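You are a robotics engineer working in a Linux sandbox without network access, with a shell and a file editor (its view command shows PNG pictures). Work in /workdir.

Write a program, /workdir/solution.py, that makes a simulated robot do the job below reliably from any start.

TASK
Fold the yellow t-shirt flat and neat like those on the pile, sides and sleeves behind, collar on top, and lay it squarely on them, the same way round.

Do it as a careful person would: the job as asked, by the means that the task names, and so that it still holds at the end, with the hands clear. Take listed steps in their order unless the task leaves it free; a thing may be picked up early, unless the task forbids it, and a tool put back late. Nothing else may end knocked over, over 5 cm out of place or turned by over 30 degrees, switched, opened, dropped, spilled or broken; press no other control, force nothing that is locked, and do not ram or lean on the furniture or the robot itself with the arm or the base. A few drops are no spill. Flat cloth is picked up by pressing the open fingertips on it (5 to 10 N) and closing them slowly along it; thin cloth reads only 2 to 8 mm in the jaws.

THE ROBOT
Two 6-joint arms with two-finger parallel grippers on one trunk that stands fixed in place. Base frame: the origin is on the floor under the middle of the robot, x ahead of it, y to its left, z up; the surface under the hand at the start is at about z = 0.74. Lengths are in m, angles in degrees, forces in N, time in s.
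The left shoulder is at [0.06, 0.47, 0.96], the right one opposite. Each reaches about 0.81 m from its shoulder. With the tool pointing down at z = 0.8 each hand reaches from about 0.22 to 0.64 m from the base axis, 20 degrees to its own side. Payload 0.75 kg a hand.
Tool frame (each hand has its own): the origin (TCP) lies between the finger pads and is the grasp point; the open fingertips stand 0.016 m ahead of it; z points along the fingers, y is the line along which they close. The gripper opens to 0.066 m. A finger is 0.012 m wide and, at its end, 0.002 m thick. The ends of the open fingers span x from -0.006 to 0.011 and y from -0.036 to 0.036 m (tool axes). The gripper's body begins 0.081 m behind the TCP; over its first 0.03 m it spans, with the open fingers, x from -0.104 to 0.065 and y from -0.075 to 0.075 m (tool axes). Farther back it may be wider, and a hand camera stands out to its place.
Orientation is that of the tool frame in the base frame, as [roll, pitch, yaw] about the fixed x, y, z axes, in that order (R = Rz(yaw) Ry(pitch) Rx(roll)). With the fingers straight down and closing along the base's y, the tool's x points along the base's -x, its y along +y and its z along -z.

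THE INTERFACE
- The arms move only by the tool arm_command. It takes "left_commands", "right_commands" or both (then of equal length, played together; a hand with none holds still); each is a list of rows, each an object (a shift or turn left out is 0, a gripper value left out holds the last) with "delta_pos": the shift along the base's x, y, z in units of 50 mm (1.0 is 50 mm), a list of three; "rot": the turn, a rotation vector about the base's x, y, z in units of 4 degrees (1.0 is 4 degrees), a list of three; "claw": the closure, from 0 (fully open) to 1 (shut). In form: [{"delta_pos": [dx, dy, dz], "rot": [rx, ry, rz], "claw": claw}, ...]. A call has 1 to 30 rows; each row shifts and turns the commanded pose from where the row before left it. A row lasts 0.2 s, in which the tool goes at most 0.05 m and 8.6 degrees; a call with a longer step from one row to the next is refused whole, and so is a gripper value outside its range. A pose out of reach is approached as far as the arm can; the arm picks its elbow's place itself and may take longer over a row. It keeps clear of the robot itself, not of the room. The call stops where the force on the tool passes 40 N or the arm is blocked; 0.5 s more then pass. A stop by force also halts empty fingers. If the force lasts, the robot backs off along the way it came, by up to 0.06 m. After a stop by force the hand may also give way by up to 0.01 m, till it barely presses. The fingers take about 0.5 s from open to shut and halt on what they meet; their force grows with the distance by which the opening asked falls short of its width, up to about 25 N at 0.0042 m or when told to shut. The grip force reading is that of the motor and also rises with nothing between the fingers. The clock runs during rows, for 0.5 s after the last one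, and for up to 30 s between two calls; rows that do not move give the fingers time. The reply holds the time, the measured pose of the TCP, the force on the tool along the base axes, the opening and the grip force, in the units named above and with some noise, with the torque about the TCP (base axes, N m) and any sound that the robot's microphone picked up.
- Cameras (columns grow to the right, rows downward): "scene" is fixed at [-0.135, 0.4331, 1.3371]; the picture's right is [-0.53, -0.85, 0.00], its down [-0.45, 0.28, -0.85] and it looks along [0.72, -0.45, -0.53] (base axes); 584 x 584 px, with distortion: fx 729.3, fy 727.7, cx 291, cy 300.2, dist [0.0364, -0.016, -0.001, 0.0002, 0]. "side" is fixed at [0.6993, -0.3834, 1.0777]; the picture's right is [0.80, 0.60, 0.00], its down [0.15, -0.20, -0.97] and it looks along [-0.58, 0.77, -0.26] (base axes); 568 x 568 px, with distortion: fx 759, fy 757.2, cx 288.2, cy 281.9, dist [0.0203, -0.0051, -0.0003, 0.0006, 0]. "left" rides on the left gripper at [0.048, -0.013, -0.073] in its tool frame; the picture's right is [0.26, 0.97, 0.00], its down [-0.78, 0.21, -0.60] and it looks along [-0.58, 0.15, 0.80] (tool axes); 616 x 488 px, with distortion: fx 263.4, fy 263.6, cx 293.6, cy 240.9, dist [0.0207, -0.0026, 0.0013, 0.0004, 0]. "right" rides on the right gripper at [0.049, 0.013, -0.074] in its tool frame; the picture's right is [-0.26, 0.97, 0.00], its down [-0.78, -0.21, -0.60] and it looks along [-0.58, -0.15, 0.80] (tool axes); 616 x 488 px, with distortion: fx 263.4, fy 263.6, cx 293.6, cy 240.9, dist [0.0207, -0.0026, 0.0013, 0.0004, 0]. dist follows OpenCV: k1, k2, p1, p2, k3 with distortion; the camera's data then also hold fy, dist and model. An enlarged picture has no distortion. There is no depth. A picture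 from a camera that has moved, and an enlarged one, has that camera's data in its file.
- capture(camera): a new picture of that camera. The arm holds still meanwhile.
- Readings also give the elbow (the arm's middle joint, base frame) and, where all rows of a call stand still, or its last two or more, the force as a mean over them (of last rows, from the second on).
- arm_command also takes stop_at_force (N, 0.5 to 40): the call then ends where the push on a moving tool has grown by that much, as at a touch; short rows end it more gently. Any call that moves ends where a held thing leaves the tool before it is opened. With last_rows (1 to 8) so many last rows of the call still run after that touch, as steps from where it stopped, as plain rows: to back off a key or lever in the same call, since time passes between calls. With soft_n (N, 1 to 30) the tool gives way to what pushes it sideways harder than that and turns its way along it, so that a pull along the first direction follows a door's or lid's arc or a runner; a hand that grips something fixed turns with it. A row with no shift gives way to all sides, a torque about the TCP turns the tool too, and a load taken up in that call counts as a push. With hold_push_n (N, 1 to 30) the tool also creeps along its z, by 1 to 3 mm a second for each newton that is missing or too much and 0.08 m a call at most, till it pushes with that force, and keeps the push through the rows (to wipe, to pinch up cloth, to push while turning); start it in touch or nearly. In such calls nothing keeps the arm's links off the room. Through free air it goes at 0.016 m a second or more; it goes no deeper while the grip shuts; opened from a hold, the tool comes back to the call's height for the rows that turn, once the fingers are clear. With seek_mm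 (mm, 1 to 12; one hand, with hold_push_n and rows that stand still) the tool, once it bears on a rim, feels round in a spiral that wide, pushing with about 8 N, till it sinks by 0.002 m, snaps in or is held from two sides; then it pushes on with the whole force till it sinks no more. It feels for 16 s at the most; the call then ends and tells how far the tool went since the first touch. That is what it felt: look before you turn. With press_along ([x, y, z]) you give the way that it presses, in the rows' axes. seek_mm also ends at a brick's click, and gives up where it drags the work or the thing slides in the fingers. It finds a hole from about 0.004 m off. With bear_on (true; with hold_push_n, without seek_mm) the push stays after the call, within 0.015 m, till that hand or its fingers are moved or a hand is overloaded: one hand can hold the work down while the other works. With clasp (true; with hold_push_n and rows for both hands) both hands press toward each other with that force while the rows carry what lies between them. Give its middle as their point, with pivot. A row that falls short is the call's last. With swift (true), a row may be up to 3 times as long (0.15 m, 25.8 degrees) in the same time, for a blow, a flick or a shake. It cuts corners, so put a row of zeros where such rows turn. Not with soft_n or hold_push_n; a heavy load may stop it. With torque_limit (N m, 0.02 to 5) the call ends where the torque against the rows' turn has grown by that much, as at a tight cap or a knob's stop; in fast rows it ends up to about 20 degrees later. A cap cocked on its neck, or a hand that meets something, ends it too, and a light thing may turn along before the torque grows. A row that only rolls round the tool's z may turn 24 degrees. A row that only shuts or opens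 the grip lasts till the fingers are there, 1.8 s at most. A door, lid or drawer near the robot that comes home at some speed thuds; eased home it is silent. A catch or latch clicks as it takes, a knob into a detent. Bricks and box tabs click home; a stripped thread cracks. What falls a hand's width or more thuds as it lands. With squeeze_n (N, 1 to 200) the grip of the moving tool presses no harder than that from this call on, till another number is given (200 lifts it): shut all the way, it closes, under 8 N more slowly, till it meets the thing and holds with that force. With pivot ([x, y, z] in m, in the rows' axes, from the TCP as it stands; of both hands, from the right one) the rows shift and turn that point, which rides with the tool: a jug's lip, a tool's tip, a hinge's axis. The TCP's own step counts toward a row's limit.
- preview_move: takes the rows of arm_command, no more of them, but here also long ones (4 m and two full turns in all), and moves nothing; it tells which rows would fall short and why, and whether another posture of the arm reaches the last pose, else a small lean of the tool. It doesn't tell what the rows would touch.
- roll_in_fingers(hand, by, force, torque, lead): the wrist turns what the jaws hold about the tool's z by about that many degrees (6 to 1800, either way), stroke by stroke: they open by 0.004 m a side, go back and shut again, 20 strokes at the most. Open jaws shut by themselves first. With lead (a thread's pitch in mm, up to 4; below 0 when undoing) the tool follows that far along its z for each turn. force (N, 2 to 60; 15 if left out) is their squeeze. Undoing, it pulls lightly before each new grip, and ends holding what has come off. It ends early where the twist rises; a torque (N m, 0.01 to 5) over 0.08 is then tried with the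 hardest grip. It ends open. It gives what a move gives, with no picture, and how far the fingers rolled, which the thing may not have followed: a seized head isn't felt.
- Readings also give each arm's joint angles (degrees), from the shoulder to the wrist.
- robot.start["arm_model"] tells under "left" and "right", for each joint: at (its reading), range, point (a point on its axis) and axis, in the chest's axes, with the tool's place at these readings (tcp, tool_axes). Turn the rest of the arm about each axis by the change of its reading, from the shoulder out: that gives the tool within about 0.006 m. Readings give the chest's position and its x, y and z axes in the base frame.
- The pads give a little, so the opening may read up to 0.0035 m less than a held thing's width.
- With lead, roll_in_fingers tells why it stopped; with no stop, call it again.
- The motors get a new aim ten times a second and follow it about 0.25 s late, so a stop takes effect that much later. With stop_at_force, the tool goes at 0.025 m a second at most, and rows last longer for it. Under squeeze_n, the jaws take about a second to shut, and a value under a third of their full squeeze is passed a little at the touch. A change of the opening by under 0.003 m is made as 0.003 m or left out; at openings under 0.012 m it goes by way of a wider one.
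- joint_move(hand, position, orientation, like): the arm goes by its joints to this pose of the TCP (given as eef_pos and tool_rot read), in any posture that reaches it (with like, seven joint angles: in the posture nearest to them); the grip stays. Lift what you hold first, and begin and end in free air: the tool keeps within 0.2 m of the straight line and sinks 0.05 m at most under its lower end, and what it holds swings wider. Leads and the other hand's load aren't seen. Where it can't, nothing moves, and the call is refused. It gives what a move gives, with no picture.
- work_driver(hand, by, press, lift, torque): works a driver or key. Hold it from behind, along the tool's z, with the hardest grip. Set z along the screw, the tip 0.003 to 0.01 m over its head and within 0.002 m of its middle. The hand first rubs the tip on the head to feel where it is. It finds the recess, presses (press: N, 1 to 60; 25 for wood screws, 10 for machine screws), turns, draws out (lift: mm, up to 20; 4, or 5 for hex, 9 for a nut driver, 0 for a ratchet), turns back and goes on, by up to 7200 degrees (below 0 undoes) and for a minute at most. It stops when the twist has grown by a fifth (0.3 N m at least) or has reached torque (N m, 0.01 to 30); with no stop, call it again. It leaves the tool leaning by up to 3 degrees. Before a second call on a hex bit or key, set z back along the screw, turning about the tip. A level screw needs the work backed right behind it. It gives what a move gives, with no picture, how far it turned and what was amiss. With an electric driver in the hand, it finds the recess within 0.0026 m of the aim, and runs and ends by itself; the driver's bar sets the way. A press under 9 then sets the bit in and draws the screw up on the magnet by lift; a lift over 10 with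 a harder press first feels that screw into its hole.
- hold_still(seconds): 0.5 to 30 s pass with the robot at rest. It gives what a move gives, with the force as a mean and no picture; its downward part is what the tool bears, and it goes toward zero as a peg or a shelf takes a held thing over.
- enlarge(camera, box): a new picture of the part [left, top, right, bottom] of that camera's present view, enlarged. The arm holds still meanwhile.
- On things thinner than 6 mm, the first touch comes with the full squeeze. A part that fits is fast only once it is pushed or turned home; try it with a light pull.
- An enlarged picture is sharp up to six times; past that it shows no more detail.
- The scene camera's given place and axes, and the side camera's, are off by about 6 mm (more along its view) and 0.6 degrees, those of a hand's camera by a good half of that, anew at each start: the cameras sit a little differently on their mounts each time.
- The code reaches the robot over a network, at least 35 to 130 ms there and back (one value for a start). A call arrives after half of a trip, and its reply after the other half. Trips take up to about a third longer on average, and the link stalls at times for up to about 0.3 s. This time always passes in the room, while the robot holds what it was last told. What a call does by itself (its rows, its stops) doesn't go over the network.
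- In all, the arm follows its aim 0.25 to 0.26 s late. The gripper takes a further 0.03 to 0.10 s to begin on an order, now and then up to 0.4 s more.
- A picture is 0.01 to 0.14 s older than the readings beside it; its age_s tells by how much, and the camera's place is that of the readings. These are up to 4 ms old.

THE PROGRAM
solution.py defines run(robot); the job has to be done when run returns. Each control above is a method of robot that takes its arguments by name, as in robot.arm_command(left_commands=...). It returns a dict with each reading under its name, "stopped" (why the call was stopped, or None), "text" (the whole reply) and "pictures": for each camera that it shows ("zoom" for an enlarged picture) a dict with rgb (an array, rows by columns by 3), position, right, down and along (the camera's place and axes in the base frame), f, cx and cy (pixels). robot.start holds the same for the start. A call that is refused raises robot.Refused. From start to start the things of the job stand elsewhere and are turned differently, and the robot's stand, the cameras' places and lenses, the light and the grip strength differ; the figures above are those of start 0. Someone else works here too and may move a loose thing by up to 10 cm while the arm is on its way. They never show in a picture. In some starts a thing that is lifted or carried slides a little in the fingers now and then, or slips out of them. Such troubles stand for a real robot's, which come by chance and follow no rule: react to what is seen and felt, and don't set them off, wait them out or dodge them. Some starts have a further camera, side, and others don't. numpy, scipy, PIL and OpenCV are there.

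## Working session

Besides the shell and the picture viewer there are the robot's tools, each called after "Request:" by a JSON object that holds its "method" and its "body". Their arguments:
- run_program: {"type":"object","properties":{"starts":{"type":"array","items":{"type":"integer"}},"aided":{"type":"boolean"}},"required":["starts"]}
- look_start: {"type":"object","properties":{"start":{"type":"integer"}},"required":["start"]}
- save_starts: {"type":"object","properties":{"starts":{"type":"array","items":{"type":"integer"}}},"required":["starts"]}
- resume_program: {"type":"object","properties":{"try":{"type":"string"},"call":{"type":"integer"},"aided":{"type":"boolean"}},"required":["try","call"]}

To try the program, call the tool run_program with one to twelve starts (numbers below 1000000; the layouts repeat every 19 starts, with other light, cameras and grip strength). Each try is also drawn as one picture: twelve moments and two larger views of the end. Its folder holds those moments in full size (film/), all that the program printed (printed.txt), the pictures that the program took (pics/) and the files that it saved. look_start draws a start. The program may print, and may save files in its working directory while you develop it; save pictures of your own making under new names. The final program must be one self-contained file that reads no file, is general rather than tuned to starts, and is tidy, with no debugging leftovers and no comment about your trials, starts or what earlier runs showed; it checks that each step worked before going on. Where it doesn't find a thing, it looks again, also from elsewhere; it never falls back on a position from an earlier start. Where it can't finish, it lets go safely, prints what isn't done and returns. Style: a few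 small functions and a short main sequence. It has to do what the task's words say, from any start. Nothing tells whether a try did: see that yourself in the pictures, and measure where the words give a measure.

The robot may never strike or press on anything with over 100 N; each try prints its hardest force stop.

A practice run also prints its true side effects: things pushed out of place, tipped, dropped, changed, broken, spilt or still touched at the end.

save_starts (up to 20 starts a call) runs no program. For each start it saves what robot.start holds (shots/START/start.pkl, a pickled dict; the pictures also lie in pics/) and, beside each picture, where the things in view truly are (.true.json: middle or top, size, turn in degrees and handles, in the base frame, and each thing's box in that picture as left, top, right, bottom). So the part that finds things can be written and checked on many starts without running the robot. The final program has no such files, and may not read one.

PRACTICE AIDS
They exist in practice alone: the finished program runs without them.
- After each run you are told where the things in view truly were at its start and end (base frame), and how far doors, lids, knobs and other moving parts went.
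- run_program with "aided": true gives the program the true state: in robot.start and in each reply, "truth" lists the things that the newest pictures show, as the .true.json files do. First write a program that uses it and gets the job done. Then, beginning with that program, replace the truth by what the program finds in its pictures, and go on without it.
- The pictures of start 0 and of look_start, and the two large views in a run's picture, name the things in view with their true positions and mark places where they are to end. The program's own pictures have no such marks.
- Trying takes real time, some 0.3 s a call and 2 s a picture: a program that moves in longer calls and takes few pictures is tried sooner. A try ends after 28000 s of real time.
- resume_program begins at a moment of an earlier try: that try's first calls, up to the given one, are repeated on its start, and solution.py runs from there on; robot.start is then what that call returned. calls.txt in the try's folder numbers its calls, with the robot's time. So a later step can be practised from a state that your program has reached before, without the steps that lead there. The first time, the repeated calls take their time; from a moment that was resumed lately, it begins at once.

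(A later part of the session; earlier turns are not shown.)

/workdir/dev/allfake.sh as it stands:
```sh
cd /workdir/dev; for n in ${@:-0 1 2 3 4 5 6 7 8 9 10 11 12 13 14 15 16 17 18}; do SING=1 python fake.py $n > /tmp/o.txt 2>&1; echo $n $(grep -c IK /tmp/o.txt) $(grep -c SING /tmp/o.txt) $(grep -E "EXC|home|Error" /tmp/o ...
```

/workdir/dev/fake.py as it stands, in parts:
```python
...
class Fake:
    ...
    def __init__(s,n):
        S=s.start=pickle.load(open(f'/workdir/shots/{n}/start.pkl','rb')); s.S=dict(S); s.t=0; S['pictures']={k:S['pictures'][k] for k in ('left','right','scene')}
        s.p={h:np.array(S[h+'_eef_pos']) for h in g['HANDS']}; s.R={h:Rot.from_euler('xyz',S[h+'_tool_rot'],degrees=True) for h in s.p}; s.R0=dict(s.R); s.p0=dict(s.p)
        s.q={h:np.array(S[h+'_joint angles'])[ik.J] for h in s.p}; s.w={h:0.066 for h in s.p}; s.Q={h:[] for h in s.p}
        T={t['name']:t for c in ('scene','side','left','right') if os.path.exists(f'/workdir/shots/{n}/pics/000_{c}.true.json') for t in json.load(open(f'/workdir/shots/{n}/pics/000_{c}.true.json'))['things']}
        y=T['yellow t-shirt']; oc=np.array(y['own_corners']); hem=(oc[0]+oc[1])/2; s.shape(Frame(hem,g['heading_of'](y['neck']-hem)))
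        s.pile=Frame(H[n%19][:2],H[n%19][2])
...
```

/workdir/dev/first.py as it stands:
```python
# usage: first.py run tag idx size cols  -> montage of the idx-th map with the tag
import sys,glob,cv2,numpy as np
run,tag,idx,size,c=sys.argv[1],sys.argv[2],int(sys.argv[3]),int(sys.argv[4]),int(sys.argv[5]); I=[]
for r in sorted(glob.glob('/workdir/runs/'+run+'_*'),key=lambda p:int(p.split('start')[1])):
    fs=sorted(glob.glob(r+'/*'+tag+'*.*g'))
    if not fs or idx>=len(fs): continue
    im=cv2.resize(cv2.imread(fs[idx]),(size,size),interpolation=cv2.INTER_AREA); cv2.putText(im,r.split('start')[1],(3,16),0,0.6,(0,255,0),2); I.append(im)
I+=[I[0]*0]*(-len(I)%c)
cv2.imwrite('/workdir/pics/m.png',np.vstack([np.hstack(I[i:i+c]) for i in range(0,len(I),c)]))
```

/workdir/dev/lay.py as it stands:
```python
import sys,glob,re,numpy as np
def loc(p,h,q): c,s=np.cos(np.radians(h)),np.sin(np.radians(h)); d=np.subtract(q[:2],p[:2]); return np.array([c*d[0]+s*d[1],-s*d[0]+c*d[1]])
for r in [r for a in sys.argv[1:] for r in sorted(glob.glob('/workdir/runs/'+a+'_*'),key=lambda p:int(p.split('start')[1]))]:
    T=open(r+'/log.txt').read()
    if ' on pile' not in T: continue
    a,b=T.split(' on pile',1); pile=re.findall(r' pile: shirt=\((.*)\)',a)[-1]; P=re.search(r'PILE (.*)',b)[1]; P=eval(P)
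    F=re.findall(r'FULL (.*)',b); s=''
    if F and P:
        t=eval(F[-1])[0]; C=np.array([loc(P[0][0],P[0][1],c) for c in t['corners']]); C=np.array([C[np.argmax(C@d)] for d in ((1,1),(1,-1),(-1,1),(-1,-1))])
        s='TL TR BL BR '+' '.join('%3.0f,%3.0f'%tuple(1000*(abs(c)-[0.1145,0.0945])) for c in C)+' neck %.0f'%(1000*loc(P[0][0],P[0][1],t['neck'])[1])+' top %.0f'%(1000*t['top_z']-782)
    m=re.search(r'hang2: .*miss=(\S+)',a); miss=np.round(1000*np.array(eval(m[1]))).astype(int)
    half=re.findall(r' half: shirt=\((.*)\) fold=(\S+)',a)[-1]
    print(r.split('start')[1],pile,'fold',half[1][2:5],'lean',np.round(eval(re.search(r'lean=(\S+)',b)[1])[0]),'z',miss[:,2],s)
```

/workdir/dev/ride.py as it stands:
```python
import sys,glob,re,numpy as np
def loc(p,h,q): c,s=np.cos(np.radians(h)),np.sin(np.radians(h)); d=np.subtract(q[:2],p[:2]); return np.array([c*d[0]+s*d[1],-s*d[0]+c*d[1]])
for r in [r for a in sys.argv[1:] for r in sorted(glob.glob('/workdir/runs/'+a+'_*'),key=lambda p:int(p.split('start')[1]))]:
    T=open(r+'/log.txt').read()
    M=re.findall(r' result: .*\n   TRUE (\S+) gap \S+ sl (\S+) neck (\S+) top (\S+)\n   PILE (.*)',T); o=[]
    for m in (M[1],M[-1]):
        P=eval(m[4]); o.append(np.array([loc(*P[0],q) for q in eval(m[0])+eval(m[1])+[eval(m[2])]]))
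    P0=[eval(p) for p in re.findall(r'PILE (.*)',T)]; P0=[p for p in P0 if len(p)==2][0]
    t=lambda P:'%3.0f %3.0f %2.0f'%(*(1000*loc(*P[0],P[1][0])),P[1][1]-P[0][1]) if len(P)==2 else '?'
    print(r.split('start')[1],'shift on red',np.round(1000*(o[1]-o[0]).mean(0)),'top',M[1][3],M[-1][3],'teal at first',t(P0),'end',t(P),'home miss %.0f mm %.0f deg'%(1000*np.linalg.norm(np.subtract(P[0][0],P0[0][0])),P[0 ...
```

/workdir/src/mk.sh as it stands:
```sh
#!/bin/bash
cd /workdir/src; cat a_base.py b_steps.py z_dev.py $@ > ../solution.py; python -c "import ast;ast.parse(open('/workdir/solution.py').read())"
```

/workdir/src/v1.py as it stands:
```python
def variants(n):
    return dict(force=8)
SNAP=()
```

```bash
cd /workdir; sed -i "s/g\['heading_of'\](y\['neck'\]-hem)/float(np.degrees(np.arctan2(*(y['neck']-hem)[1::-1])))/" dev/fake.py; cat src/z_dev.py; bash src/mk.sh v1.py; time bash dev/allfake.sh 0 2 5 15 18; tail -5 /tmp/o.txt
```

```text
# ================================================================ dev hooks
import time, pickle, traceback
np.set_printoptions(precision=4, suppress=True, linewidth=200)
V = {}
STARTS = {(-0.135, 0.433, 1.337): 0, (0.104, -0.346, 1.463): 1, (0.295, 0.436, 1.262): 2, (0.626, 0.333, 1.431): 3, (0.745, -0.169, 1.359): 4, (0.698, 0.015, 1.47): 5, (0.296, 0.51, 1.328): 6, (-0.202, 0.481, 1.74): 7, (0.699, -0.052, 1.463): 8, (-0.073, 0.449, 1.241): 9, (0.745, 0.256, 1.363): 10, (0.75, 0.187, 1.454): 11, (0.647, 0.498, 1.273): 12, (0.768, 0.128, 1.384): 13, (-0.015, 0.282, 1.442): 14, (0.724, 0.203, 1.372): 15, (-0.164, -0.468, 1.236): 16, (0.592, 0.421, 1.353): 17, (0.786, 0.131, 1.397): 18, (-0.153, 0.357, 1.328): 19, (0.739, 0.252, 1.375): 20, (0.647, 0.19, 1.41): 21, (0.741, -0.275, 1.35): 22, (0.729, -0.186, 1.401): 23, (0.671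, -0.462, 1.378): 24, (0.709, -0.184, 1.435): 25, (0.696, 0.234, 1.448): 26, (0.739, -0.128, 1.428): 27, (0.63, 0.427, 1.291): 28, (0.698, -0.374, 1.247): 29, (0.63, -0.318, 1.339): 30, (0.32, 0.558, 1.271): 31, (0.763, 0.085, 1.392): 32, (0.61, -0.315, 1.464): 33, (0.697, 0.106, 1.44): 34, (-0.019, -0.347, 1.444): 35, (-0.086, 0.422, 1.265): 36, (0.638, 0.364, 1.422): 37, (0.087, -0.34, 1.39): 38}
_log = open('log.txt', 'w')
_print = print
def print(*a):
    _print(*a, file=_log, flush=True)
    if str(a[0]).startswith('Not done'): _print(*a)
DEV = {'n': 0, 'calls': 0, 'short': []}
_vi, _pi, _ai, _send = View.__init__, Patch.__init__, Arms.__init__, Arms.send
class Spy:
    def __init__(s, robot): s.robot = robot; s.start = robot.start; s.Refused = robot.Refused
    def __getattr__(s, k):
        f = getattr(s.robot, k)
        def g(**kw):
            r = f(**kw); DEV['calls'] += 1; DEV['last'] = r
            if 'truth' in r and r['truth']: DEV['truth'] = r['truth']
            if k == 'arm_command':
                for l in r['text'].split('\n'):
                    if l.strip() and not l.startswith(('t:', 'left_', 'right_', 'chest', 'left joints', 'right joints', 'pictures', 'truth', 'stops so far')): print('   NOTE', l.split(' (the readings')[0][:160], '#%d' % DEV['calls'], [np.round(r[h + '_eef_pos'], 3).tolist() for h in HANDS if h + '_commands' in kw])
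            return r
        return g
def _view(s, arms, hand):
    _vi(s, arms, hand); s.rgb = DEV['last']['pictures'][hand]['rgb']
def _patch(s, arms, views, colour, height):
    _pi(s, arms, views, colour, height); s.views = views
def _arms(s, robot):
    _ai(s, Spy(robot)); DEV['arms'] = s
View.__init__, Patch.__init__, Arms.__init__ = _view, _patch, _arms
def ortho(patch, frame, half, res=0.001):
    arms = DEV['arms']; u, v = np.meshgrid(np.arange(half, -half, -res), np.arange(half, -half, -res), indexing='ij')
    X = np.dstack([frame.origin + np.dstack([u, v]) @ frame.axes, u * 0 + TABLE + patch.height])
    acc = np.zeros(u.shape + (3,)); W = np.zeros(u.shape) + 1e-12
    for w in patch.views:
        place, F = w.camera(arms.error[w.hand]); d = X - place; c = d @ F.T; a = c[..., :2] / np.maximum(c[..., 2:], 1e-3)
        r2 = np.minimum((a * a).sum(2), 4)[..., None]; px = np.clip(a * (1 + w.dist[0] * r2 + w.dist[1] * r2 * r2) * w.lens[[0, 1], [0, 1]] + w.lens[:2, 2], -9, 9999).astype(np.float32)
        ok = cv2.erode(((abs(w.seen['folded']) == 1) | (w.rgb.max(2) > 90)).astype(np.uint8), np.ones((3, 3)))
        k = cv2.remap(ok.astype(np.float32), px, None, cv2.INTER_LINEAR) ** 8 * (d[..., 2] ** 2 / (d * d).sum(2)) ** 24
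        acc += k[..., None] * cv2.remap(w.rgb, px, None, cv2.INTER_CUBIC); W += k
    return (acc / W[..., None]).clip(0, 255).astype(np.uint8)[:, :, ::-1].copy()
def fmt(v):
    if isinstance(v, Frame): return '(%.3f %.3f %.1f)' % (*v.origin, v.heading)
    if isinstance(v, dict): return fmt(list(v.values()))
    return str(np.round(np.array(v, float), 4).tolist()).replace(' ', '')
SNAP = ('hem up', 'hem over', 'parcel up', 'above pile', 'pile mid', 'on pile')
def note(tag, patch=None, **k):
    arms = DEV['arms']; DEV['n'] += 1
    print('#%d t%.0f %s:' % (DEV['calls'], arms.now['t'], tag), *['%s=%s' % (a, fmt(b)) for a, b in k.items()])
    if tag == 'open': print('   ERR', fmt(arms.error))
    if tag == 'offset' and 'truth' in DEV: print('   FULL', [t for t in DEV['truth'] if 'yellow' in t['name']])
    if patch is not None:
        small = tag in ('pile', 'parcel', 'result'); half, res = (0.16, 0.0008) if small else (0.3, 0.0015)
        f = Frame(patch.centre, k['shirt'].heading + (180 if tag == 'parcel' else 0)); im = ortho(patch, f, half, res)
        for q in ((half - f.local(patch.edge[::3])) / res).astype(int):
            if 0 <= q.min() and q.max() < len(im): im[q[0], q[1]] = (255, 255, 0)
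        cv2.imwrite('map_%02d_%s.png' % (DEV['n'], tag.replace(' ', '_')), im)
    if tag in SNAP:
        for cam in ('scene', 'side'):
            if cam in arms.robot.start['pictures']: cv2.imwrite('cam_%s_%02d_%s.jpg' % (cam, DEV['n'], tag.replace(' ', '_')), arms.robot.capture(camera=cam)['pictures'][cam]['rgb'][:, :, ::-1])
    if tag in HAND_SNAP:
        for cam in HANDS: cv2.imwrite('cam_%s_%02d_%s.jpg' % (cam, DEV['n'], tag.replace(' ', '_')), arms.robot.capture(camera=cam)['pictures'][cam]['rgb'][30:330, 150:450, ::-1])
    for t in DEV.get('truth', []):
        if 'yellow' in t['name'] and (patch is not None and patch.colour != 'red' or tag in SNAP): print('   TRUE', fmt(t['own_corners'][:2]), 'gap %.3f' % np.linalg.norm(np.subtract(*t['own_corners'][:2])), 'sl', fmt(t['own_corners'][2:]), 'neck', fmt(t['neck']), 'top', t['top_z'])
    if tag in ('pile', 'result'): print('   PILE', [(t['centre'][:2], t['yaw'] + 90) for t in DEV.get('truth', []) if 'folded' in t['name']])
HAND_SNAP = ()
_run = run
def run(robot):
    t0 = time.time()
    try: DEV['start'] = STARTS.get(tuple(round(float(x), 3) for x in robot.start['pictures']['scene']['position']))
    except Exception: DEV['start'] = None
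    if 'variants' in globals(): V.update(variants(DEV['start']))
    print('V', V)
    try: (dev_run if 'dev_run' in globals() else _run)(robot)
    except Exception as e: print(traceback.format_exc()[-1500:]); _print('EXC', repr(e)[:100])
    print('wall %.0f' % (time.time() - t0))
0 0 13 home miss [-0.001 0.004] 4 R(-1,0)0.14/-4 R(0,1)0.23/-11 | L(0,-1)0.10/24 R(0,-1)0.14/2 R(1,0)0.09/-6
2 0 0 home miss [0.001 0.002] -2 R(0,1)0.09/-8 R(0,1)0.34/-15 | L(0,-1)0.09/4 R(0,-1)0.35/17
5 0 0 home miss [-0.013 -0.005] 8 R(0,1)0.19/24 R(0,1)0.20/-50 | L(0,-1)0.12/36 R(0,-1)0.27/-2
15 0 0 home miss [-0.006 0.001] 2 R(0,1)0.19/40 R(0,1)0.20/-50 | L(0,-1)0.12/35 R(0,-1)0.18/0 R(0,-1)0.09/-23
18 0 0 home miss [-0.001 0.004] -1 R(0,-1)0.15/4 R(-1,0)0.19/2 R(0,1)0.32/-0 | L(0,-1)0.12/35 R(0,-1)0.08/-19 R(0,1)0.02/-5 R(1,0)0.14/-16
left [ 21.  -3.  45. -32.  16. -95.] [ 77.  63. 133.  43. 112.  73.] t 238
right [ -34.  -16.   45.  -34.   22. -131.] [ 64.  61. 146.  34. 115. 141.] t 238
home miss [-0.001  0.004] -1
real	0m54.806s
user	0m47.957s
sys	0m3.358s
```

Request:
{"method": "run_program", "body": {"starts": [110,111,112,113,114,115,116,117,118,119,120,121], "aided": true}}

```text
start 110: the program ran to its end; ended at 244 s after 210 calls; force stops 0; side effects: none; picture: runs/044_start110/film.png
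truly, at the start (base frame, m): yellow t-shirt middle [0.47, -0.056, 0.742], its own corners (two of the hem, then the upper outer ends) [[0.194, 0.017, 0.742], [0.313, -0.294, 0.742], [0.667, -0.251, 0.743], [0.486, 0.221, 0.743]], the middle of its top edge [0.659, 0.017, 0.742], 100% lying open; folded red t-shirt middle [0.5, -0.512, 0.771], turned -97.0 degrees; folded teal t-shirt middle [0.498, -0.514, 0.75], turned -99.0 degrees
truly, at the end (base frame, m): yellow t-shirt middle [0.477, -0.512, 0.793], its own corners (two of the hem, then the upper outer ends) [[0.578, -0.504, 0.783], [0.571, -0.537, 0.783], [0.486, -0.466, 0.791], [0.513, -0.551, 0.782]], the middle of its top edge [0.587, -0.522, 0.789], 27% lying open; folded red t-shirt middle [0.488, -0.516, 0.771], turned -94.0 degrees; folded teal t-shirt middle [0.487, -0.516, 0.75], turned -94.0 degrees

start 111: the program ran to its end; ended at 228 s after 190 calls; force stops 0; side effects: none; picture: runs/044_start111/film.png
truly, at the start (base frame, m): yellow t-shirt middle [0.464, -0.076, 0.742], its own corners (two of the hem, then the upper outer ends) [[0.248, 0.11, 0.742], [0.219, -0.222, 0.742], [0.557, -0.337, 0.743], [0.6, 0.166, 0.743]], the middle of its top edge [0.666, -0.093, 0.742], 100% lying open; folded red t-shirt middle [0.446, -0.491, 0.771], turned -79.0 degrees; folded teal t-shirt middle [0.445, -0.482, 0.75], turned -81.0 degrees
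truly, at the end (base frame, m): yellow t-shirt middle [0.436, -0.496, 0.793], its own corners (two of the hem, then the upper outer ends) [[0.532, -0.464, 0.783], [0.525, -0.5, 0.783], [0.461, -0.444, 0.792], [0.473, -0.533, 0.783]], the middle of its top edge [0.552, -0.491, 0.784], 28% lying open; folded red t-shirt middle [0.445, -0.504, 0.771], turned -82.0 degrees; folded teal t-shirt middle [0.446, -0.495, 0.75], turned -83.0 degrees

start 112: the program ran to its end; ended at 242 s after 208 calls; force stops 0; side effects: none; picture: runs/044_start112/film.png
truly, at the start (base frame, m): yellow t-shirt middle [0.469, 0.026, 0.742], its own corners (two of the hem, then the upper outer ends) [[0.316, 0.268, 0.742], [0.192, -0.041, 0.742], [0.48, -0.25, 0.743], [0.67, 0.217, 0.743]], the middle of its top edge [0.657, -0.05, 0.742], 100% lying open; folded red t-shirt middle [0.502, -0.394, 0.771], turned -76.0 degrees; folded teal t-shirt middle [0.501, -0.385, 0.75], turned -79.0 degrees
truly, at the end (base frame, m): yellow t-shirt middle [0.492, -0.388, 0.793], its own corners (two of the hem, then the upper outer ends) [[0.587, -0.329, 0.783], [0.57, -0.375, 0.783], [0.496, -0.341, 0.791], [0.542, -0.412, 0.782]], the middle of its top edge [0.602, -0.364, 0.783], 28% lying open; folded red t-shirt middle [0.499, -0.381, 0.771], turned -77.0 degrees; folded teal t-shirt middle [0.499, -0.376, 0.75], turned -77.0 degrees

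start 113: the program ran to its end; ended at 257 s after 224 calls; force stops 0; side effects: none; picture: runs/044_start113/film.png
truly, at the start (base frame, m): yellow t-shirt middle [0.468, 0.099, 0.742], its own corners (two of the hem, then the upper outer ends) [[0.227, 0.251, 0.742], [0.247, -0.081, 0.742], [0.598, -0.145, 0.743], [0.566, 0.358, 0.743]], the middle of its top edge [0.671, 0.112, 0.742], 100% lying open; folded red t-shirt middle [0.563, -0.354, 0.771], turned -114.0 degrees; folded teal t-shirt middle [0.561, -0.345, 0.75], turned -117.0 degrees
truly, at the end (base frame, m): yellow t-shirt middle [0.551, -0.339, 0.792], its own corners (two of the hem, then the upper outer ends) [[0.644, -0.348, 0.783], [0.613, -0.393, 0.784], [0.592, -0.301, 0.791], [0.573, -0.385, 0.782]], the middle of its top edge [0.656, -0.387, 0.783], 30% lying open; folded red t-shirt middle [0.566, -0.344, 0.771], turned -108.0 degrees; folded teal t-shirt middle [0.564, -0.344, 0.75], turned -108.0 degrees

start 114: the program ran to its end; ended at 246 s after 212 calls; force stops 0; side effects: none; picture: runs/044_start114/film.png
truly, at the start (base frame, m): yellow t-shirt middle [0.449, 0.12, 0.742], its own corners (two of the hem, then the upper outer ends) [[0.229, 0.302, 0.742], [0.207, -0.03, 0.742], [0.547, -0.139, 0.743], [0.58, 0.365, 0.743]], the middle of its top edge [0.652, 0.107, 0.742], 100% lying open; folded red t-shirt middle [0.517, -0.366, 0.771], turned -92.0 degrees; folded teal t-shirt middle [0.515, -0.365, 0.75], turned -95.0 degrees
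truly, at the end (base frame, m): yellow t-shirt middle [0.505, -0.354, 0.793], its own corners (two of the hem, then the upper outer ends) [[0.613, -0.316, 0.783], [0.591, -0.372, 0.783], [0.533, -0.309, 0.79], [0.546, -0.4, 0.782]], the middle of its top edge [0.616, -0.364, 0.784], 28% lying open; folded red t-shirt middle [0.51, -0.357, 0.771], turned -91.0 degrees; folded teal t-shirt middle [0.513, -0.357, 0.75], turned -91.0 degrees

start 115: the program ran to its end; ended at 225 s after 192 calls; force stops 0; side effects: none; picture: runs/044_start115/film.png
truly, at the start (base frame, m): yellow t-shirt middle [0.471, 0.036, 0.742], its own corners (two of the hem, then the upper outer ends) [[0.315, 0.274, 0.742], [0.195, -0.036, 0.742], [0.487, -0.241, 0.743], [0.668, 0.23, 0.743]], the middle of its top edge [0.66, -0.037, 0.742], 100% lying open; folded red t-shirt middle [0.488, -0.464, 0.771], turned -95.0 degrees
truly, at the end (base frame, m): yellow t-shirt middle [0.47, -0.467, 0.792], its own corners (two of the hem, then the upper outer ends) [[0.567, -0.438, 0.783], [0.574, -0.479, 0.783], [0.486, -0.444, 0.789], [0.503, -0.506, 0.783]], the middle of its top edge [0.583, -0.454, 0.789], 29% lying open; folded red t-shirt middle [0.48, -0.469, 0.771], turned -85.0 degrees; folded teal t-shirt middle [0.483, -0.462, 0.75], turned -89.0 degrees

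start 116: the program ran to its end; ended at 231 s after 201 calls; force stops 0; side effects: none; picture: runs/044_start116/film.png
truly, at the start (base frame, m): yellow t-shirt middle [0.457, -0.081, 0.742], its own corners (two of the hem, then the upper outer ends) [[0.254, 0.119, 0.742], [0.203, -0.21, 0.742], [0.532, -0.348, 0.743], [0.609, 0.151, 0.743]], the middle of its top edge [0.657, -0.112, 0.742], 100% lying open; folded red t-shirt middle [0.334, -0.563, 0.771], turned -84.0 degrees; folded teal t-shirt middle [0.335, -0.556, 0.75], turned -86.0 degrees
truly, at the end (base frame, m): yellow t-shirt middle [0.342, -0.559, 0.793], its own corners (two of the hem, then the upper outer ends) [[0.439, -0.535, 0.783], [0.43, -0.587, 0.783], [0.357, -0.526, 0.796], [0.386, -0.593, 0.782]], the middle of its top edge [0.458, -0.555, 0.783], 30% lying open; folded red t-shirt middle [0.353, -0.548, 0.771], turned -90.0 degrees; folded teal t-shirt middle [0.354, -0.547, 0.75], turned -90.0 degrees

start 117: the program ran to its end; ended at 224 s after 193 calls; force stops 0; side effects: none; picture: runs/044_start117/film.png
truly, at the start (base frame, m): yellow t-shirt middle [0.473, 0.047, 0.742], its own corners (two of the hem, then the upper outer ends) [[0.234, 0.202, 0.742], [0.25, -0.13, 0.742], [0.6, -0.199, 0.743], [0.575, 0.305, 0.743]], the middle of its top edge [0.676, 0.057, 0.742], 100% lying open
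truly, at the end (base frame, m): yellow t-shirt middle [0.41, -0.472, 0.792], its own corners (two of the hem, then the upper outer ends) [[0.507, -0.471, 0.783], [0.482, -0.531, 0.783], [0.444, -0.446, 0.791], [0.439, -0.52, 0.783]], the middle of its top edge [0.52, -0.514, 0.784], 31% lying open; folded red t-shirt middle [0.421, -0.476, 0.771], turned -107.0 degrees; folded teal t-shirt middle [0.422, -0.477, 0.75], turned -107.0 degrees

start 118: the program ran to its end; ended at 242 s after 204 calls; force stops 0; side effects: none; picture: runs/044_start118/film.png
truly, at the start (base frame, m): yellow t-shirt middle [0.452, 0.077, 0.742], its own corners (two of the hem, then the upper outer ends) [[0.234, 0.26, 0.742], [0.209, -0.072, 0.742], [0.548, -0.184, 0.743], [0.585, 0.32, 0.743]], the middle of its top edge [0.654, 0.061, 0.742], 100% lying open
truly, at the end (base frame, m): yellow t-shirt middle [0.515, -0.354, 0.792], its own corners (two of the hem, then the upper outer ends) [[0.589, -0.287, 0.783], [0.6, -0.331, 0.785], [0.518, -0.305, 0.791], [0.56, -0.357, 0.782]], the middle of its top edge [0.619, -0.302, 0.783], 30% lying open; folded red t-shirt middle [0.527, -0.333, 0.771], turned -65.0 degrees; folded teal t-shirt middle [0.53, -0.328, 0.75], turned -68.0 degrees

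start 119: the program ran to its end; ended at 223 s after 186 calls; force stops 0; side effects: none; picture: runs/044_start119/film.png
truly, at the start (base frame, m): yellow t-shirt middle [0.461, -0.064, 0.742], its own corners (two of the hem, then the upper outer ends) [[0.253, 0.131, 0.742], [0.21, -0.199, 0.742], [0.542, -0.329, 0.743], [0.607, 0.172, 0.743]], the middle of its top edge [0.662, -0.09, 0.742], 100% lying open; folded red t-shirt middle [0.525, -0.506, 0.771], turned -81.0 degrees; folded teal t-shirt middle [0.525, -0.497, 0.75], turned -84.0 degrees
truly, at the end (base frame, m): yellow t-shirt middle [0.509, -0.507, 0.792], its own corners (two of the hem, then the upper outer ends) [[0.601, -0.459, 0.783], [0.591, -0.512, 0.794], [0.522, -0.453, 0.791], [0.563, -0.529, 0.782]], the middle of its top edge [0.623, -0.481, 0.783], 29% lying open; folded red t-shirt middle [0.518, -0.494, 0.771], turned -76.0 degrees; folded teal t-shirt middle [0.518, -0.487, 0.75], turned -78.0 degrees

start 120: the program ran to its end; ended at 257 s after 215 calls; force stops 1, the hardest at 40 N; side effects: none; picture: runs/044_start120/film.png
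truly, at the start (base frame, m): yellow t-shirt middle [0.447, -0.054, 0.742], its own corners (two of the hem, then the upper outer ends) [[0.211, 0.105, 0.742], [0.221, -0.228, 0.742], [0.57, -0.303, 0.743], [0.554, 0.202, 0.743]], the middle of its top edge [0.65, -0.048, 0.742], 100% lying open; folded red t-shirt middle [0.458, -0.489, 0.771], turned -108.0 degrees; folded teal t-shirt middle [0.457, -0.484, 0.75], turned -111.0 degrees
truly, at the end (base frame, m): yellow t-shirt middle [0.445, -0.478, 0.794], its own corners (two of the hem, then the upper outer ends) [[0.538, -0.499, 0.783], [0.515, -0.515, 0.784], [0.482, -0.433, 0.791], [0.461, -0.52, 0.782]], the middle of its top edge [0.555, -0.518, 0.783], 28% lying open; folded red t-shirt middle [0.455, -0.481, 0.771], turned -108.0 degrees; folded teal t-shirt middle [0.461, -0.482, 0.75], turned -108.0 degrees

start 121: the program ran to its end; ended at 209 s after 169 calls; force stops 0; side effects: none; picture: runs/044_start121/film.png
truly, at the start (base frame, m): yellow t-shirt middle [0.467, 0.076, 0.742], its own corners (two of the hem, then the upper outer ends) [[0.277, 0.289, 0.742], [0.205, -0.036, 0.742], [0.524, -0.196, 0.743], [0.634, 0.297, 0.743]], the middle of its top edge [0.665, 0.031, 0.742], 100% lying open; folded red t-shirt middle [0.358, -0.32, 0.771], turned -85.0 degrees; folded teal t-shirt middle [0.358, -0.315, 0.75], turned -88.0 degrees
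truly, at the end (base frame, m): yellow t-shirt middle [0.346, -0.315, 0.792], its own corners (two of the hem, then the upper outer ends) [[0.454, -0.256, 0.783], [0.428, -0.319, 0.783], [0.36, -0.261, 0.792], [0.406, -0.341, 0.783]], the middle of its top edge [0.461, -0.333, 0.794], 29% lying open; folded red t-shirt middle [0.364, -0.318, 0.771], turned -88.0 degrees; folded teal t-shirt middle [0.365, -0.316, 0.75], turned -89.0 degrees
```

```bash
cd /workdir; python dev/lay.py 044; python dev/stick.py 044; python dev/ride.py 044 | tail -20; python dev/first.py 044 result -1 330 4; grep -h -E "again|NOTE|Not done" runs/044_*/log.txt | cut -c1-200 | sort | uniq -c | sort -rn | head -20
```

```text
110 0.422 -0.117 -18.8 fold 216 lean [35. -8.] z [-13 -22] TL TR BL BR -23,  9 -19,-20  -1, -9  -6, -4 neck 4 top 31
111 0.402 -0.121 -17.2 fold 213 lean [ 35. -11.] z [-14 -18] TL TR BL BR -10,  2 -22, -5 -15,  8  -6,-27 neck -2 top 30
112 0.427 -0.122 -19.4 fold 206 lean [36. -9.] z [-16 -22] TL TR BL BR -20,  7 -16, -4 -10,-19 -12,  4 neck -2 top 34
113 0.415 -0.120 -16.1 fold 218 lean [ 36. -12.] z [-15 -21] TL TR BL BR -23,  3 -29,  4   4, -1   8, -9 neck -12 top 29
114 0.408 -0.118 -18.9 fold 216 lean [34. -8.] z [-16 -20] TL TR BL BR -17,  6 -20, -0 -14, -6  -9,-18 neck -6 top 32
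115 0.424 -0.118 -20.1 fold 219 lean [35. -8.] z [-14 -18] TL TR BL BR -27, 13 -15,-21  -1, -2 -10, -8 neck 10 top 29
116 0.383 -0.120 -15.4 fold 206 lean [ 33. -12.] z [-15 -16] TL TR BL BR -14, -2 -21,  1   1,-12  -0,  7 neck -1 top 32
117 0.384 -0.122 -15.7 fold 210 lean [ 33. -11.] z [-14 -18] TL TR BL BR -15,  4 -28,  3  -4,  4   4,-14 neck -8 top 31
118 0.421 -0.131 -26.3 fold 211 lean [35. -3.] z [-15 -15] TL TR BL BR -26,  1 -27,  2   9,-19   8,  0 neck -5 top 32
119 0.418 -0.119 -18.2 fold 210 lean [35. -9.] z [-17 -21] TL TR BL BR -20,  2 -23, -6  -3,-22   6, -3 neck -7 top 31
120 0.409 -0.119 -17.5 fold 209 lean [ 34. -10.] z [-15 -21] TL TR BL BR  -9, -9 -25, -5 -13, -6   2,-17 neck -3 top 34
121 0.377 -0.113 -16.5 fold 224 lean [31. -9.] z [-14 -17] TL TR BL BR -27, 10 -30, -1   1,-12  10,-13 neck -17 top 29
110 body 214 x 182  full 234 x 191  out: collar 16 fold  4 left  4 right  6 fill 0.88
111 body 216 x 180  full 228 x 190  out: collar 11 fold  1 left  6 right  4 fill 0.90
112 body 217 x 182  full 236 x 189  out: collar 16 fold  3 left  3 right  4 fill 0.88
113 body 211 x 188  full 225 x 192  out: collar  9 fold  4 left  2 right  2 fill 0.93
114 body 213 x 181  full 229 x 192  out: collar 12 fold  4 left  6 right  5 fill 0.88
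115 body 218 x 188  full 234 x 192  out: collar 13 fold  3 left  1 right  2 fill 0.92
116 body 226 x 189  full 240 x 195  out: collar 13 fold  1 left  2 right  4 fill 0.92
117 body 225 x 196  full 239 x 201  out: collar 11 fold  2 left  3 right  3 fill 0.92
118 body 219 x 183  full 230 x 192  out: collar 10 fold  2 left  5 right  3 fill 0.92
119 body 219 x 180  full 237 x 186  out: collar 14 fold  3 left  4 right  3 fill 0.90
120 body 222 x 173  full 236 x 176  out: collar 12 fold  2 left  1 right  2 fill 0.93
121 body 223 x 183  full 240 x 195  out: collar 12 fold  5 left  6 right  6 fill 0.87
110 shift on red [-1. -2.] top 0.813 0.813 teal at first  -2  -2 -2 end  -1  -0  0 home miss 13 mm 3 deg
111 shift on red [-1. -0.] top 0.812 0.814 teal at first   1   9 -2 end   2   9 -1 home miss 13 mm -3 deg
112 shift on red [ 1. -1.] top 0.816 0.815 teal at first   1   9 -3 end   1   5  0 home miss 13 mm -1 deg
113 shift on red [ 1. -2.] top 0.811 0.811 teal at first  -5   7 -3 end  -2  -1  0 home miss 10 mm 6 deg
114 shift on red [-0. -0.] top 0.814 0.814 teal at first  -2   1 -3 end   3   0  0 home miss 11 mm 1 deg
115 shift on red [ 1. -3.] top 0.811 0.81 teal at first  -2  -1 -3 end   4   7 -4 home miss 9 mm 10 deg
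116 shift on red [-0. -6.] top 0.814 0.813 teal at first   2   7 -2 end   1   1  0 home miss 24 mm -6 deg
117 shift on red [ 1. -1.] top 0.813 0.812 teal at first  -3   3 -2 end   1  -1  0 home miss 3 mm 1 deg
118 shift on red [-1. -8.] top 0.814 0.813 teal at first  -4   1 -3 end   5   3 -3 home miss 16 mm -2 deg
119 shift on red [ 1. -8.] top 0.813 0.812 teal at first   1   9 -3 end   2   7 -2 home miss 14 mm 5 deg
120 shift on red [ 1. -3.] top 0.816 0.816 teal at first  -2   4 -3 end   6   1  0 home miss 9 mm 0 deg
121 shift on red [-0. -2.] top 0.811 0.813 teal at first   0   5 -3 end   1   2 -1 home miss 6 mm -3 deg
      1 #165 t196 again: stopped in row 1 (left hand): the force on the tool passed its limit at 40 N (the readings are from after the stop); the commanded pose is now the measured one:
      1    NOTE stopped in row 1 (left hand): the force on the tool passed its limit at 40 N #165 [[0.338, -0.142, 0.762]]
```

View /workdir/pics/m.png

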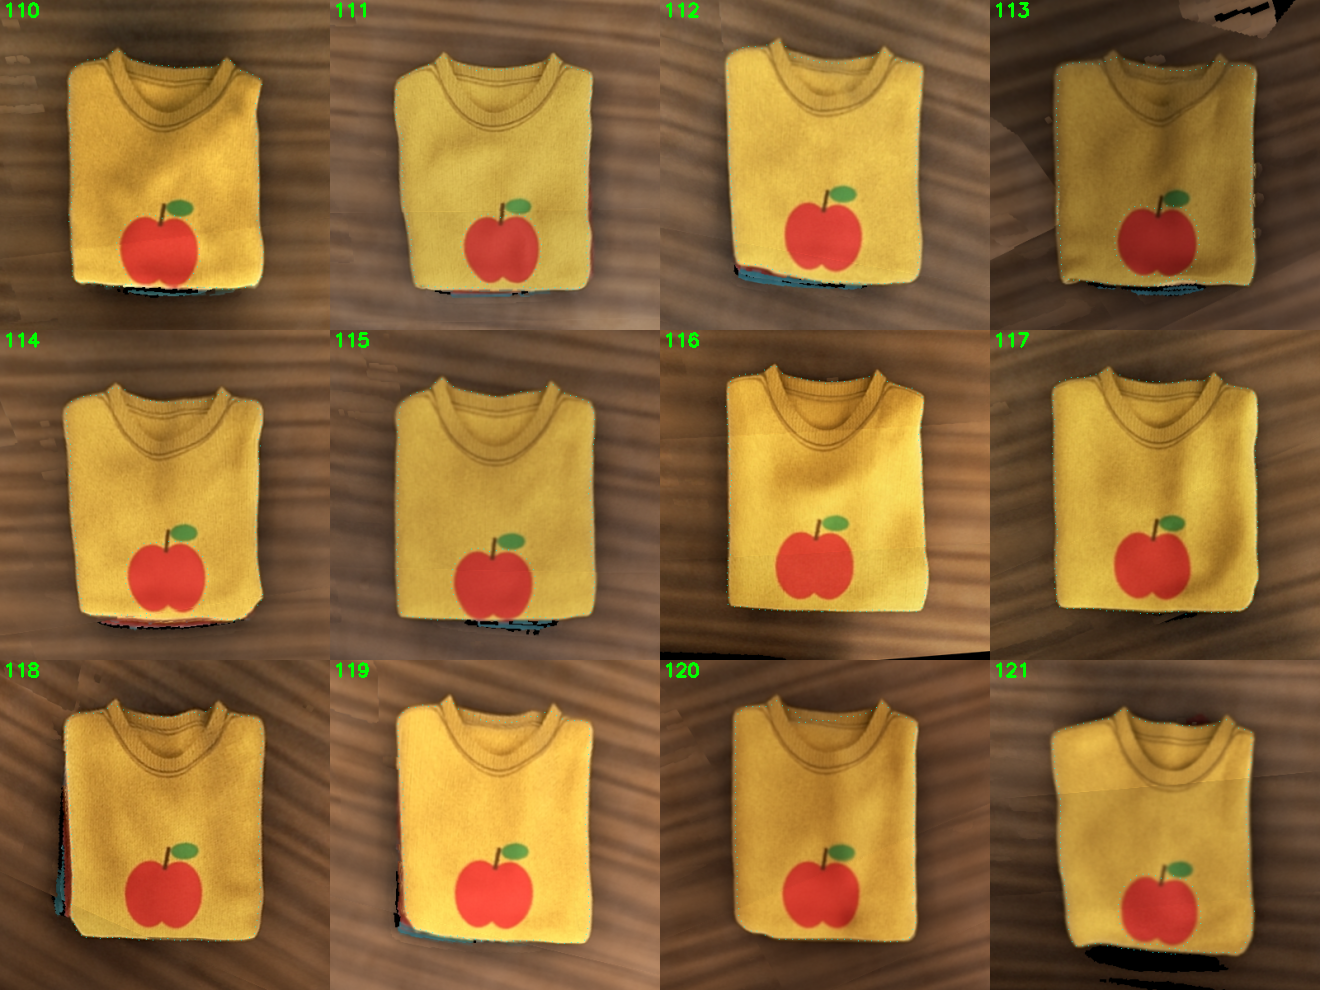

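```bash
cd /workdir; for d in runs/044_*; do echo $d $(grep offset $d/log.txt | tail -1 | cut -d: -f2-); done; grep -h FULL runs/044_start110/log.txt | tail -1; sed -n '/offset/,$p' runs/044_start120/log.txt | cut -c1-220 | head -60; sed -n '/offset/,$p' runs/043_start90/log.txt | grep -B12 -A3 again | cut -c1-220
```

```text
runs/044_start110 at=[-0.0002,0.0038] turn=4.2311 corners=[[-0.0022,0.0055],[0.0118,-0.0046],[0.0114,-0.0121],[-0.0026,0.0131]]
runs/044_start111 at=[0.0087,0.0093] turn=-3.7238 corners=[[-0.0038,-0.0163],[-0.0161,0.017],[0.0014,-0.0016],[0.0137,0.0023]]
runs/044_start112 at=[0.003,-0.0019] turn=3.1161 corners=[[-0.0047,0.0078],[0.0056,-0.0088],[0.0115,-0.005],[0.0013,0.004]]
runs/044_start113 at=[-0.0052,-0.0005] turn=-0.8578 corners=[[0.0074,0.0012],[0.0045,0.0036],[-0.006,0.0046],[-0.0031,0.0002]]
runs/044_start114 at=[0.0047,0.0033] turn=-1.9429 corners=[[-0.0014,-0.0063],[-0.0079,0.0081],[0.0015,0.0015],[0.008,0.0003]]
runs/044_start115 at=[0.0036,0.0064] turn=3.11 corners=[[-0.0087,0.0008],[0.0016,0.0012],[0.0089,-0.0117],[-0.0015,0.0136]]
runs/044_start116 at=[0.0018,-0.008] turn=1.2597 corners=[[0.0006,0.0141],[0.0049,-0.0071],[0.0085,0.0088],[0.0042,-0.0019]]
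runs/044_start117 at=[0.0019,0.0015] turn=-1.7225 corners=[[0.0053,0.001],[-0.0007,0.0112],[0.0031,0.0082],[0.0091,0.004]]
runs/044_start118 at=[-0.0081,-0.0066] turn=1.8274 corners=[[0.0074,0.0119],[0.0135,-0.0088],[-0.0027,0.0044],[-0.0088,-0.0014]]
runs/044_start119 at=[-0.0015,-0.0035] turn=0.9405 corners=[[0.0059,0.0034],[0.0089,-0.0074],[0.0059,-0.0005],[0.0028,-0.0035]]
runs/044_start120 at=[-0.0,0.0022] turn=-1.4431 corners=[[0.0047,-0.0115],[0.0003,-0.0011],[0.0002,-0.0056],[0.0047,-0.007]]
runs/044_start121 at=[-0.0061,0.004] turn=-1.3168 corners=[[0.0118,-0.0043],[0.0073,0.0092],[-0.0049,0.0012],[-0.0004,0.0038]]
   FULL [{'name': 'yellow t-shirt', 'centre': [0.413, -0.115, 0.793], 'corners': [[0.486, -0.226, 0.795], [0.543, -0.057, 0.799], [0.345, -0.004, 0.798], [0.289, -0.171, 0.788]], 'top_z': 0.813, 'own_corners': [[0.514, -0.134, 0.783], [0.498, -0.166, 0.783], [0.434, -0.073, 0.791], [0.438, -0.163, 0.782]], 'lies_open': 0.28, 'neck': [0.518, -0.154, 0.79]}]
#137 t161 offset: at=[0.0037,0.0016] turn=-1.5314 corners=[[-0.0004,-0.0101],[-0.0052,-0.0008],[0.0022,-0.0039],[0.007,-0.007]]
   FULL [{'name': 'yellow t-shirt', 'centre': [0.404, -0.113, 0.795], 'corners': [[0.47, -0.233, 0.796], [0.54, -0.071, 0.799], [0.344, -0.004, 0.798], [0.28, -0.158, 0.795]], 'top_z': 0.818, 'own_corners': [[0.497, -0.1
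#144 t173 result: shirt=(0.409 -0.117 -19.0) length=0.234 width=0.1764
   TRUE [[0.494,-0.135,0.783],[0.47,-0.151,0.784]] gap 0.029 sl [[0.438,-0.067,0.791],[0.416,-0.154,0.782]] neck [0.509,-0.154,0.783] top 0.816
   PILE [([0.41, -0.119], -18.0), ([0.414, -0.126], -19.0)]
#144 t173 offset: at=[-0.0,0.0022] turn=-1.4431 corners=[[0.0047,-0.0115],[0.0003,-0.0011],[0.0002,-0.0056],[0.0047,-0.007]]
   FULL [{'name': 'yellow t-shirt', 'centre': [0.401, -0.112, 0.794], 'corners': [[0.467, -0.232, 0.796], [0.537, -0.07, 0.8], [0.341, -0.004, 0.788], [0.275, -0.157, 0.792]], 'top_z': 0.816, 'own_corners': [[0.494, -0.1
#150 t177 result: shirt=(0.409 -0.117 -19.1) length=0.2338 width=0.1763
   TRUE [[0.494,-0.135,0.783],[0.47,-0.151,0.784]] gap 0.029 sl [[0.438,-0.067,0.791],[0.416,-0.154,0.782]] neck [0.509,-0.154,0.783] top 0.816
   PILE [([0.41, -0.119], -18.0), ([0.414, -0.126], -19.0)]
#150 t177 plan: cost=11.7129 arcs=[[-0.0,-1.0,0.1322,37.8801],[-0.0,-1.0,0.0725,4.7791],[-0.0,-1.0,0.1706,-38.3627]]
#151 t180 push: hand=1.0 ahead=[-0.0,-1.0] far=0.1322 aside=0.0 turn=37.8801 goal=(0.412 -0.251 20.2)
#157 t188 z0: z=0.005
#159 t190 z: z=0.0118 lag=0.0034 f=[-6.0,4.0,2.0]
#160 t191 z: z=0.0116 lag=0.0042 f=[5.0,2.0,7.0]
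#161 t193 z: z=0.0153 lag=0.001 f=[-4.0,10.0,6.0]
#162 t194 z: z=0.0187 lag=-0.0019 f=[-5.0,12.0,9.0]
   NOTE stopped in row 1 (left hand): the force on the tool passed its limit at 40 N #165 [[0.338, -0.142, 0.762]]
#165 t196 again: stopped in row 1 (left hand): the force on the tool passed its limit at 40 N (the readings are from after the stop); the commanded pose is now the measured one:
#172 t205 result: shirt=(0.417 -0.226 14.3) length=0.2322 width=0.1757
   TRUE [[0.499,-0.193,0.783],[0.488,-0.219,0.784]] gap 0.028 sl [[0.415,-0.168,0.791],[0.445,-0.252,0.782]] neck [0.522,-0.2,0.783] top 0.816
   PILE [([0.42, -0.224], 15.0), ([0.428, -0.22], 14.0)]
#172 t205 plan: cost=7.3949 arcs=[[-0.0,-1.0,0.1379,0.0668],[-0.0,-1.0,0.1286,-30.9398]]
#172 t205 push: hand=-1.0 ahead=[-0.0,-1.0] far=0.1379 aside=0.0 turn=0.0668 goal=(0.455 -0.360 15.9)
#179 t214 z0: z=0.0039
#181 t216 z: z=0.0043 lag=0.0114 f=[2.0,8.0,-0.0]
#182 t217 z: z=0.0069 lag=0.0133 f=[4.0,6.0,-2.0]
#183 t219 z: z=0.0106 lag=0.012 f=[5.0,5.0,-3.0]
#184 t220 z: z=0.012 lag=0.011 f=[5.0,5.0,-2.0]
#185 t221 pushed: miss=[-0.0036,0.0019,0.0136] lean=14.0
#192 t229 result: shirt=(0.458 -0.358 12.8) length=0.2309 width=0.1752
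   TRUE [[0.539,-0.328,0.783],[0.528,-0.354,0.784]] gap 0.028 sl [[0.456,-0.301,0.791],[0.484,-0.386,0.782]] neck [0.563,-0.336,0.783] top 0.816
   PILE [([0.46, -0.357], 14.0), ([0.467, -0.35], 13.0)]
#192 t229 plan: cost=3.9325 arcs=[[-0.0,-1.0,0.1277,-30.1341]]
#192 t229 push: hand=-1.0 ahead=[-0.0,-1.0] far=0.1277 aside=0.0 turn=-30.1341 goal=(0.456 -0.488 -15.9)
#199 t238 z0: z=0.0033
#201 t240 z: z=0.0044 lag=0.0089 f=[5.0,3.0,-1.0]
#202 t241 z: z=0.007 lag=0.0103 f=[-2.0,-1.0,-1.0]
#203 t243 z: z=0.0149 lag=0.0042 f=[-6.0,-2.0,2.0]
#204 t244 z: z=0.0165 lag=0.0032 f=[1.0,4.0,4.0]
#207 t246 pushed: miss=[-0.0016,0.0124,0.0043] lean=14.0
#214 t255 result: shirt=(0.454 -0.481 -18.2) length=0.2332 width=0.1756
   TRUE [[0.538,-0.499,0.783],[0.515,-0.515,0.784]] gap 0.028 sl [[0.482,-0.433,0.791],[0.461,-0.52,0.782]] neck [0.555,-0.518,0.783] top 0.816
   PILE [([0.455, -0.481], -18.0), ([0.461, -0.482], -18.0)]
wall 1353
#162 t188 offset: at=[0.0113,0.0038] turn=-2.8008 corners=[[-0.0025,-0.007],[-0.012,0.0122],[0.0106,0.0046],[0.0201,0.0006]]
   FULL [{'name': 'yellow t-shirt', 'centre': [0.386, -0.117, 0.793], 'corners': [[0.439, -0.246, 0.808], [0.52, -0.078, 0.787], [0.319, -0.002, 0.793], [0.253, -0.152, 0.794]], 'top_z': 0.817, 'own_corners': [[0.492, -0
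#168 t192 result: shirt=(0.393 -0.122 -24.7) length=0.237 width=0.1948
   TRUE [[0.492,-0.129,0.783],[0.45,-0.175,0.783]] gap 0.062 sl [[0.433,-0.098,0.797],[0.405,-0.156,0.782]] neck [0.492,-0.164,0.794] top 0.817
   PILE [([0.385, -0.121], -22.0), ([0.387, -0.124], -22.0)]
#168 t192 plan: cost=11.8962 arcs=[[-0.0,-1.0,0.1317,37.3565],[-0.0,-1.0,0.2504,-20.0626],[0.0,1.0,0.0659,-14.9006]]
#169 t194 push: hand=1.0 ahead=[-0.0,-1.0] far=0.1317 aside=0.0 turn=37.3565 goal=(0.374 -0.253 15.5)
#176 t203 z0: z=0.0058
#178 t205 z: z=0.0117 lag=0.0035 f=[-6.0,5.0,3.0]
#179 t206 z: z=0.013 lag=0.0027 f=[5.0,2.0,8.0]
#180 t207 z: z=0.0166 lag=-0.0004 f=[-2.0,8.0,5.0]
   NOTE stopped in row 3 (left hand): the force on the tool passed its limit at 40 N #181 [[0.32, -0.12, 0.771]]
#181 t208 again: stopped in row 3 (left hand): the force on the tool passed its limit at 40 N (the readings are from after the stop); the commanded pose is now the measured one:
#188 t216 result: shirt=(0.388 -0.205 4.3) length=0.2361 width=0.1958
   TRUE [[0.482,-0.165,0.783],[0.468,-0.226,0.783]] gap 0.063 sl [[0.415,-0.167,0.797],[0.418,-0.231,0.782]] neck [0.499,-0.196,0.794] top 0.817
   PILE [([0.384, -0.209], 7.0), ([0.392, -0.206], 5.0)]
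```

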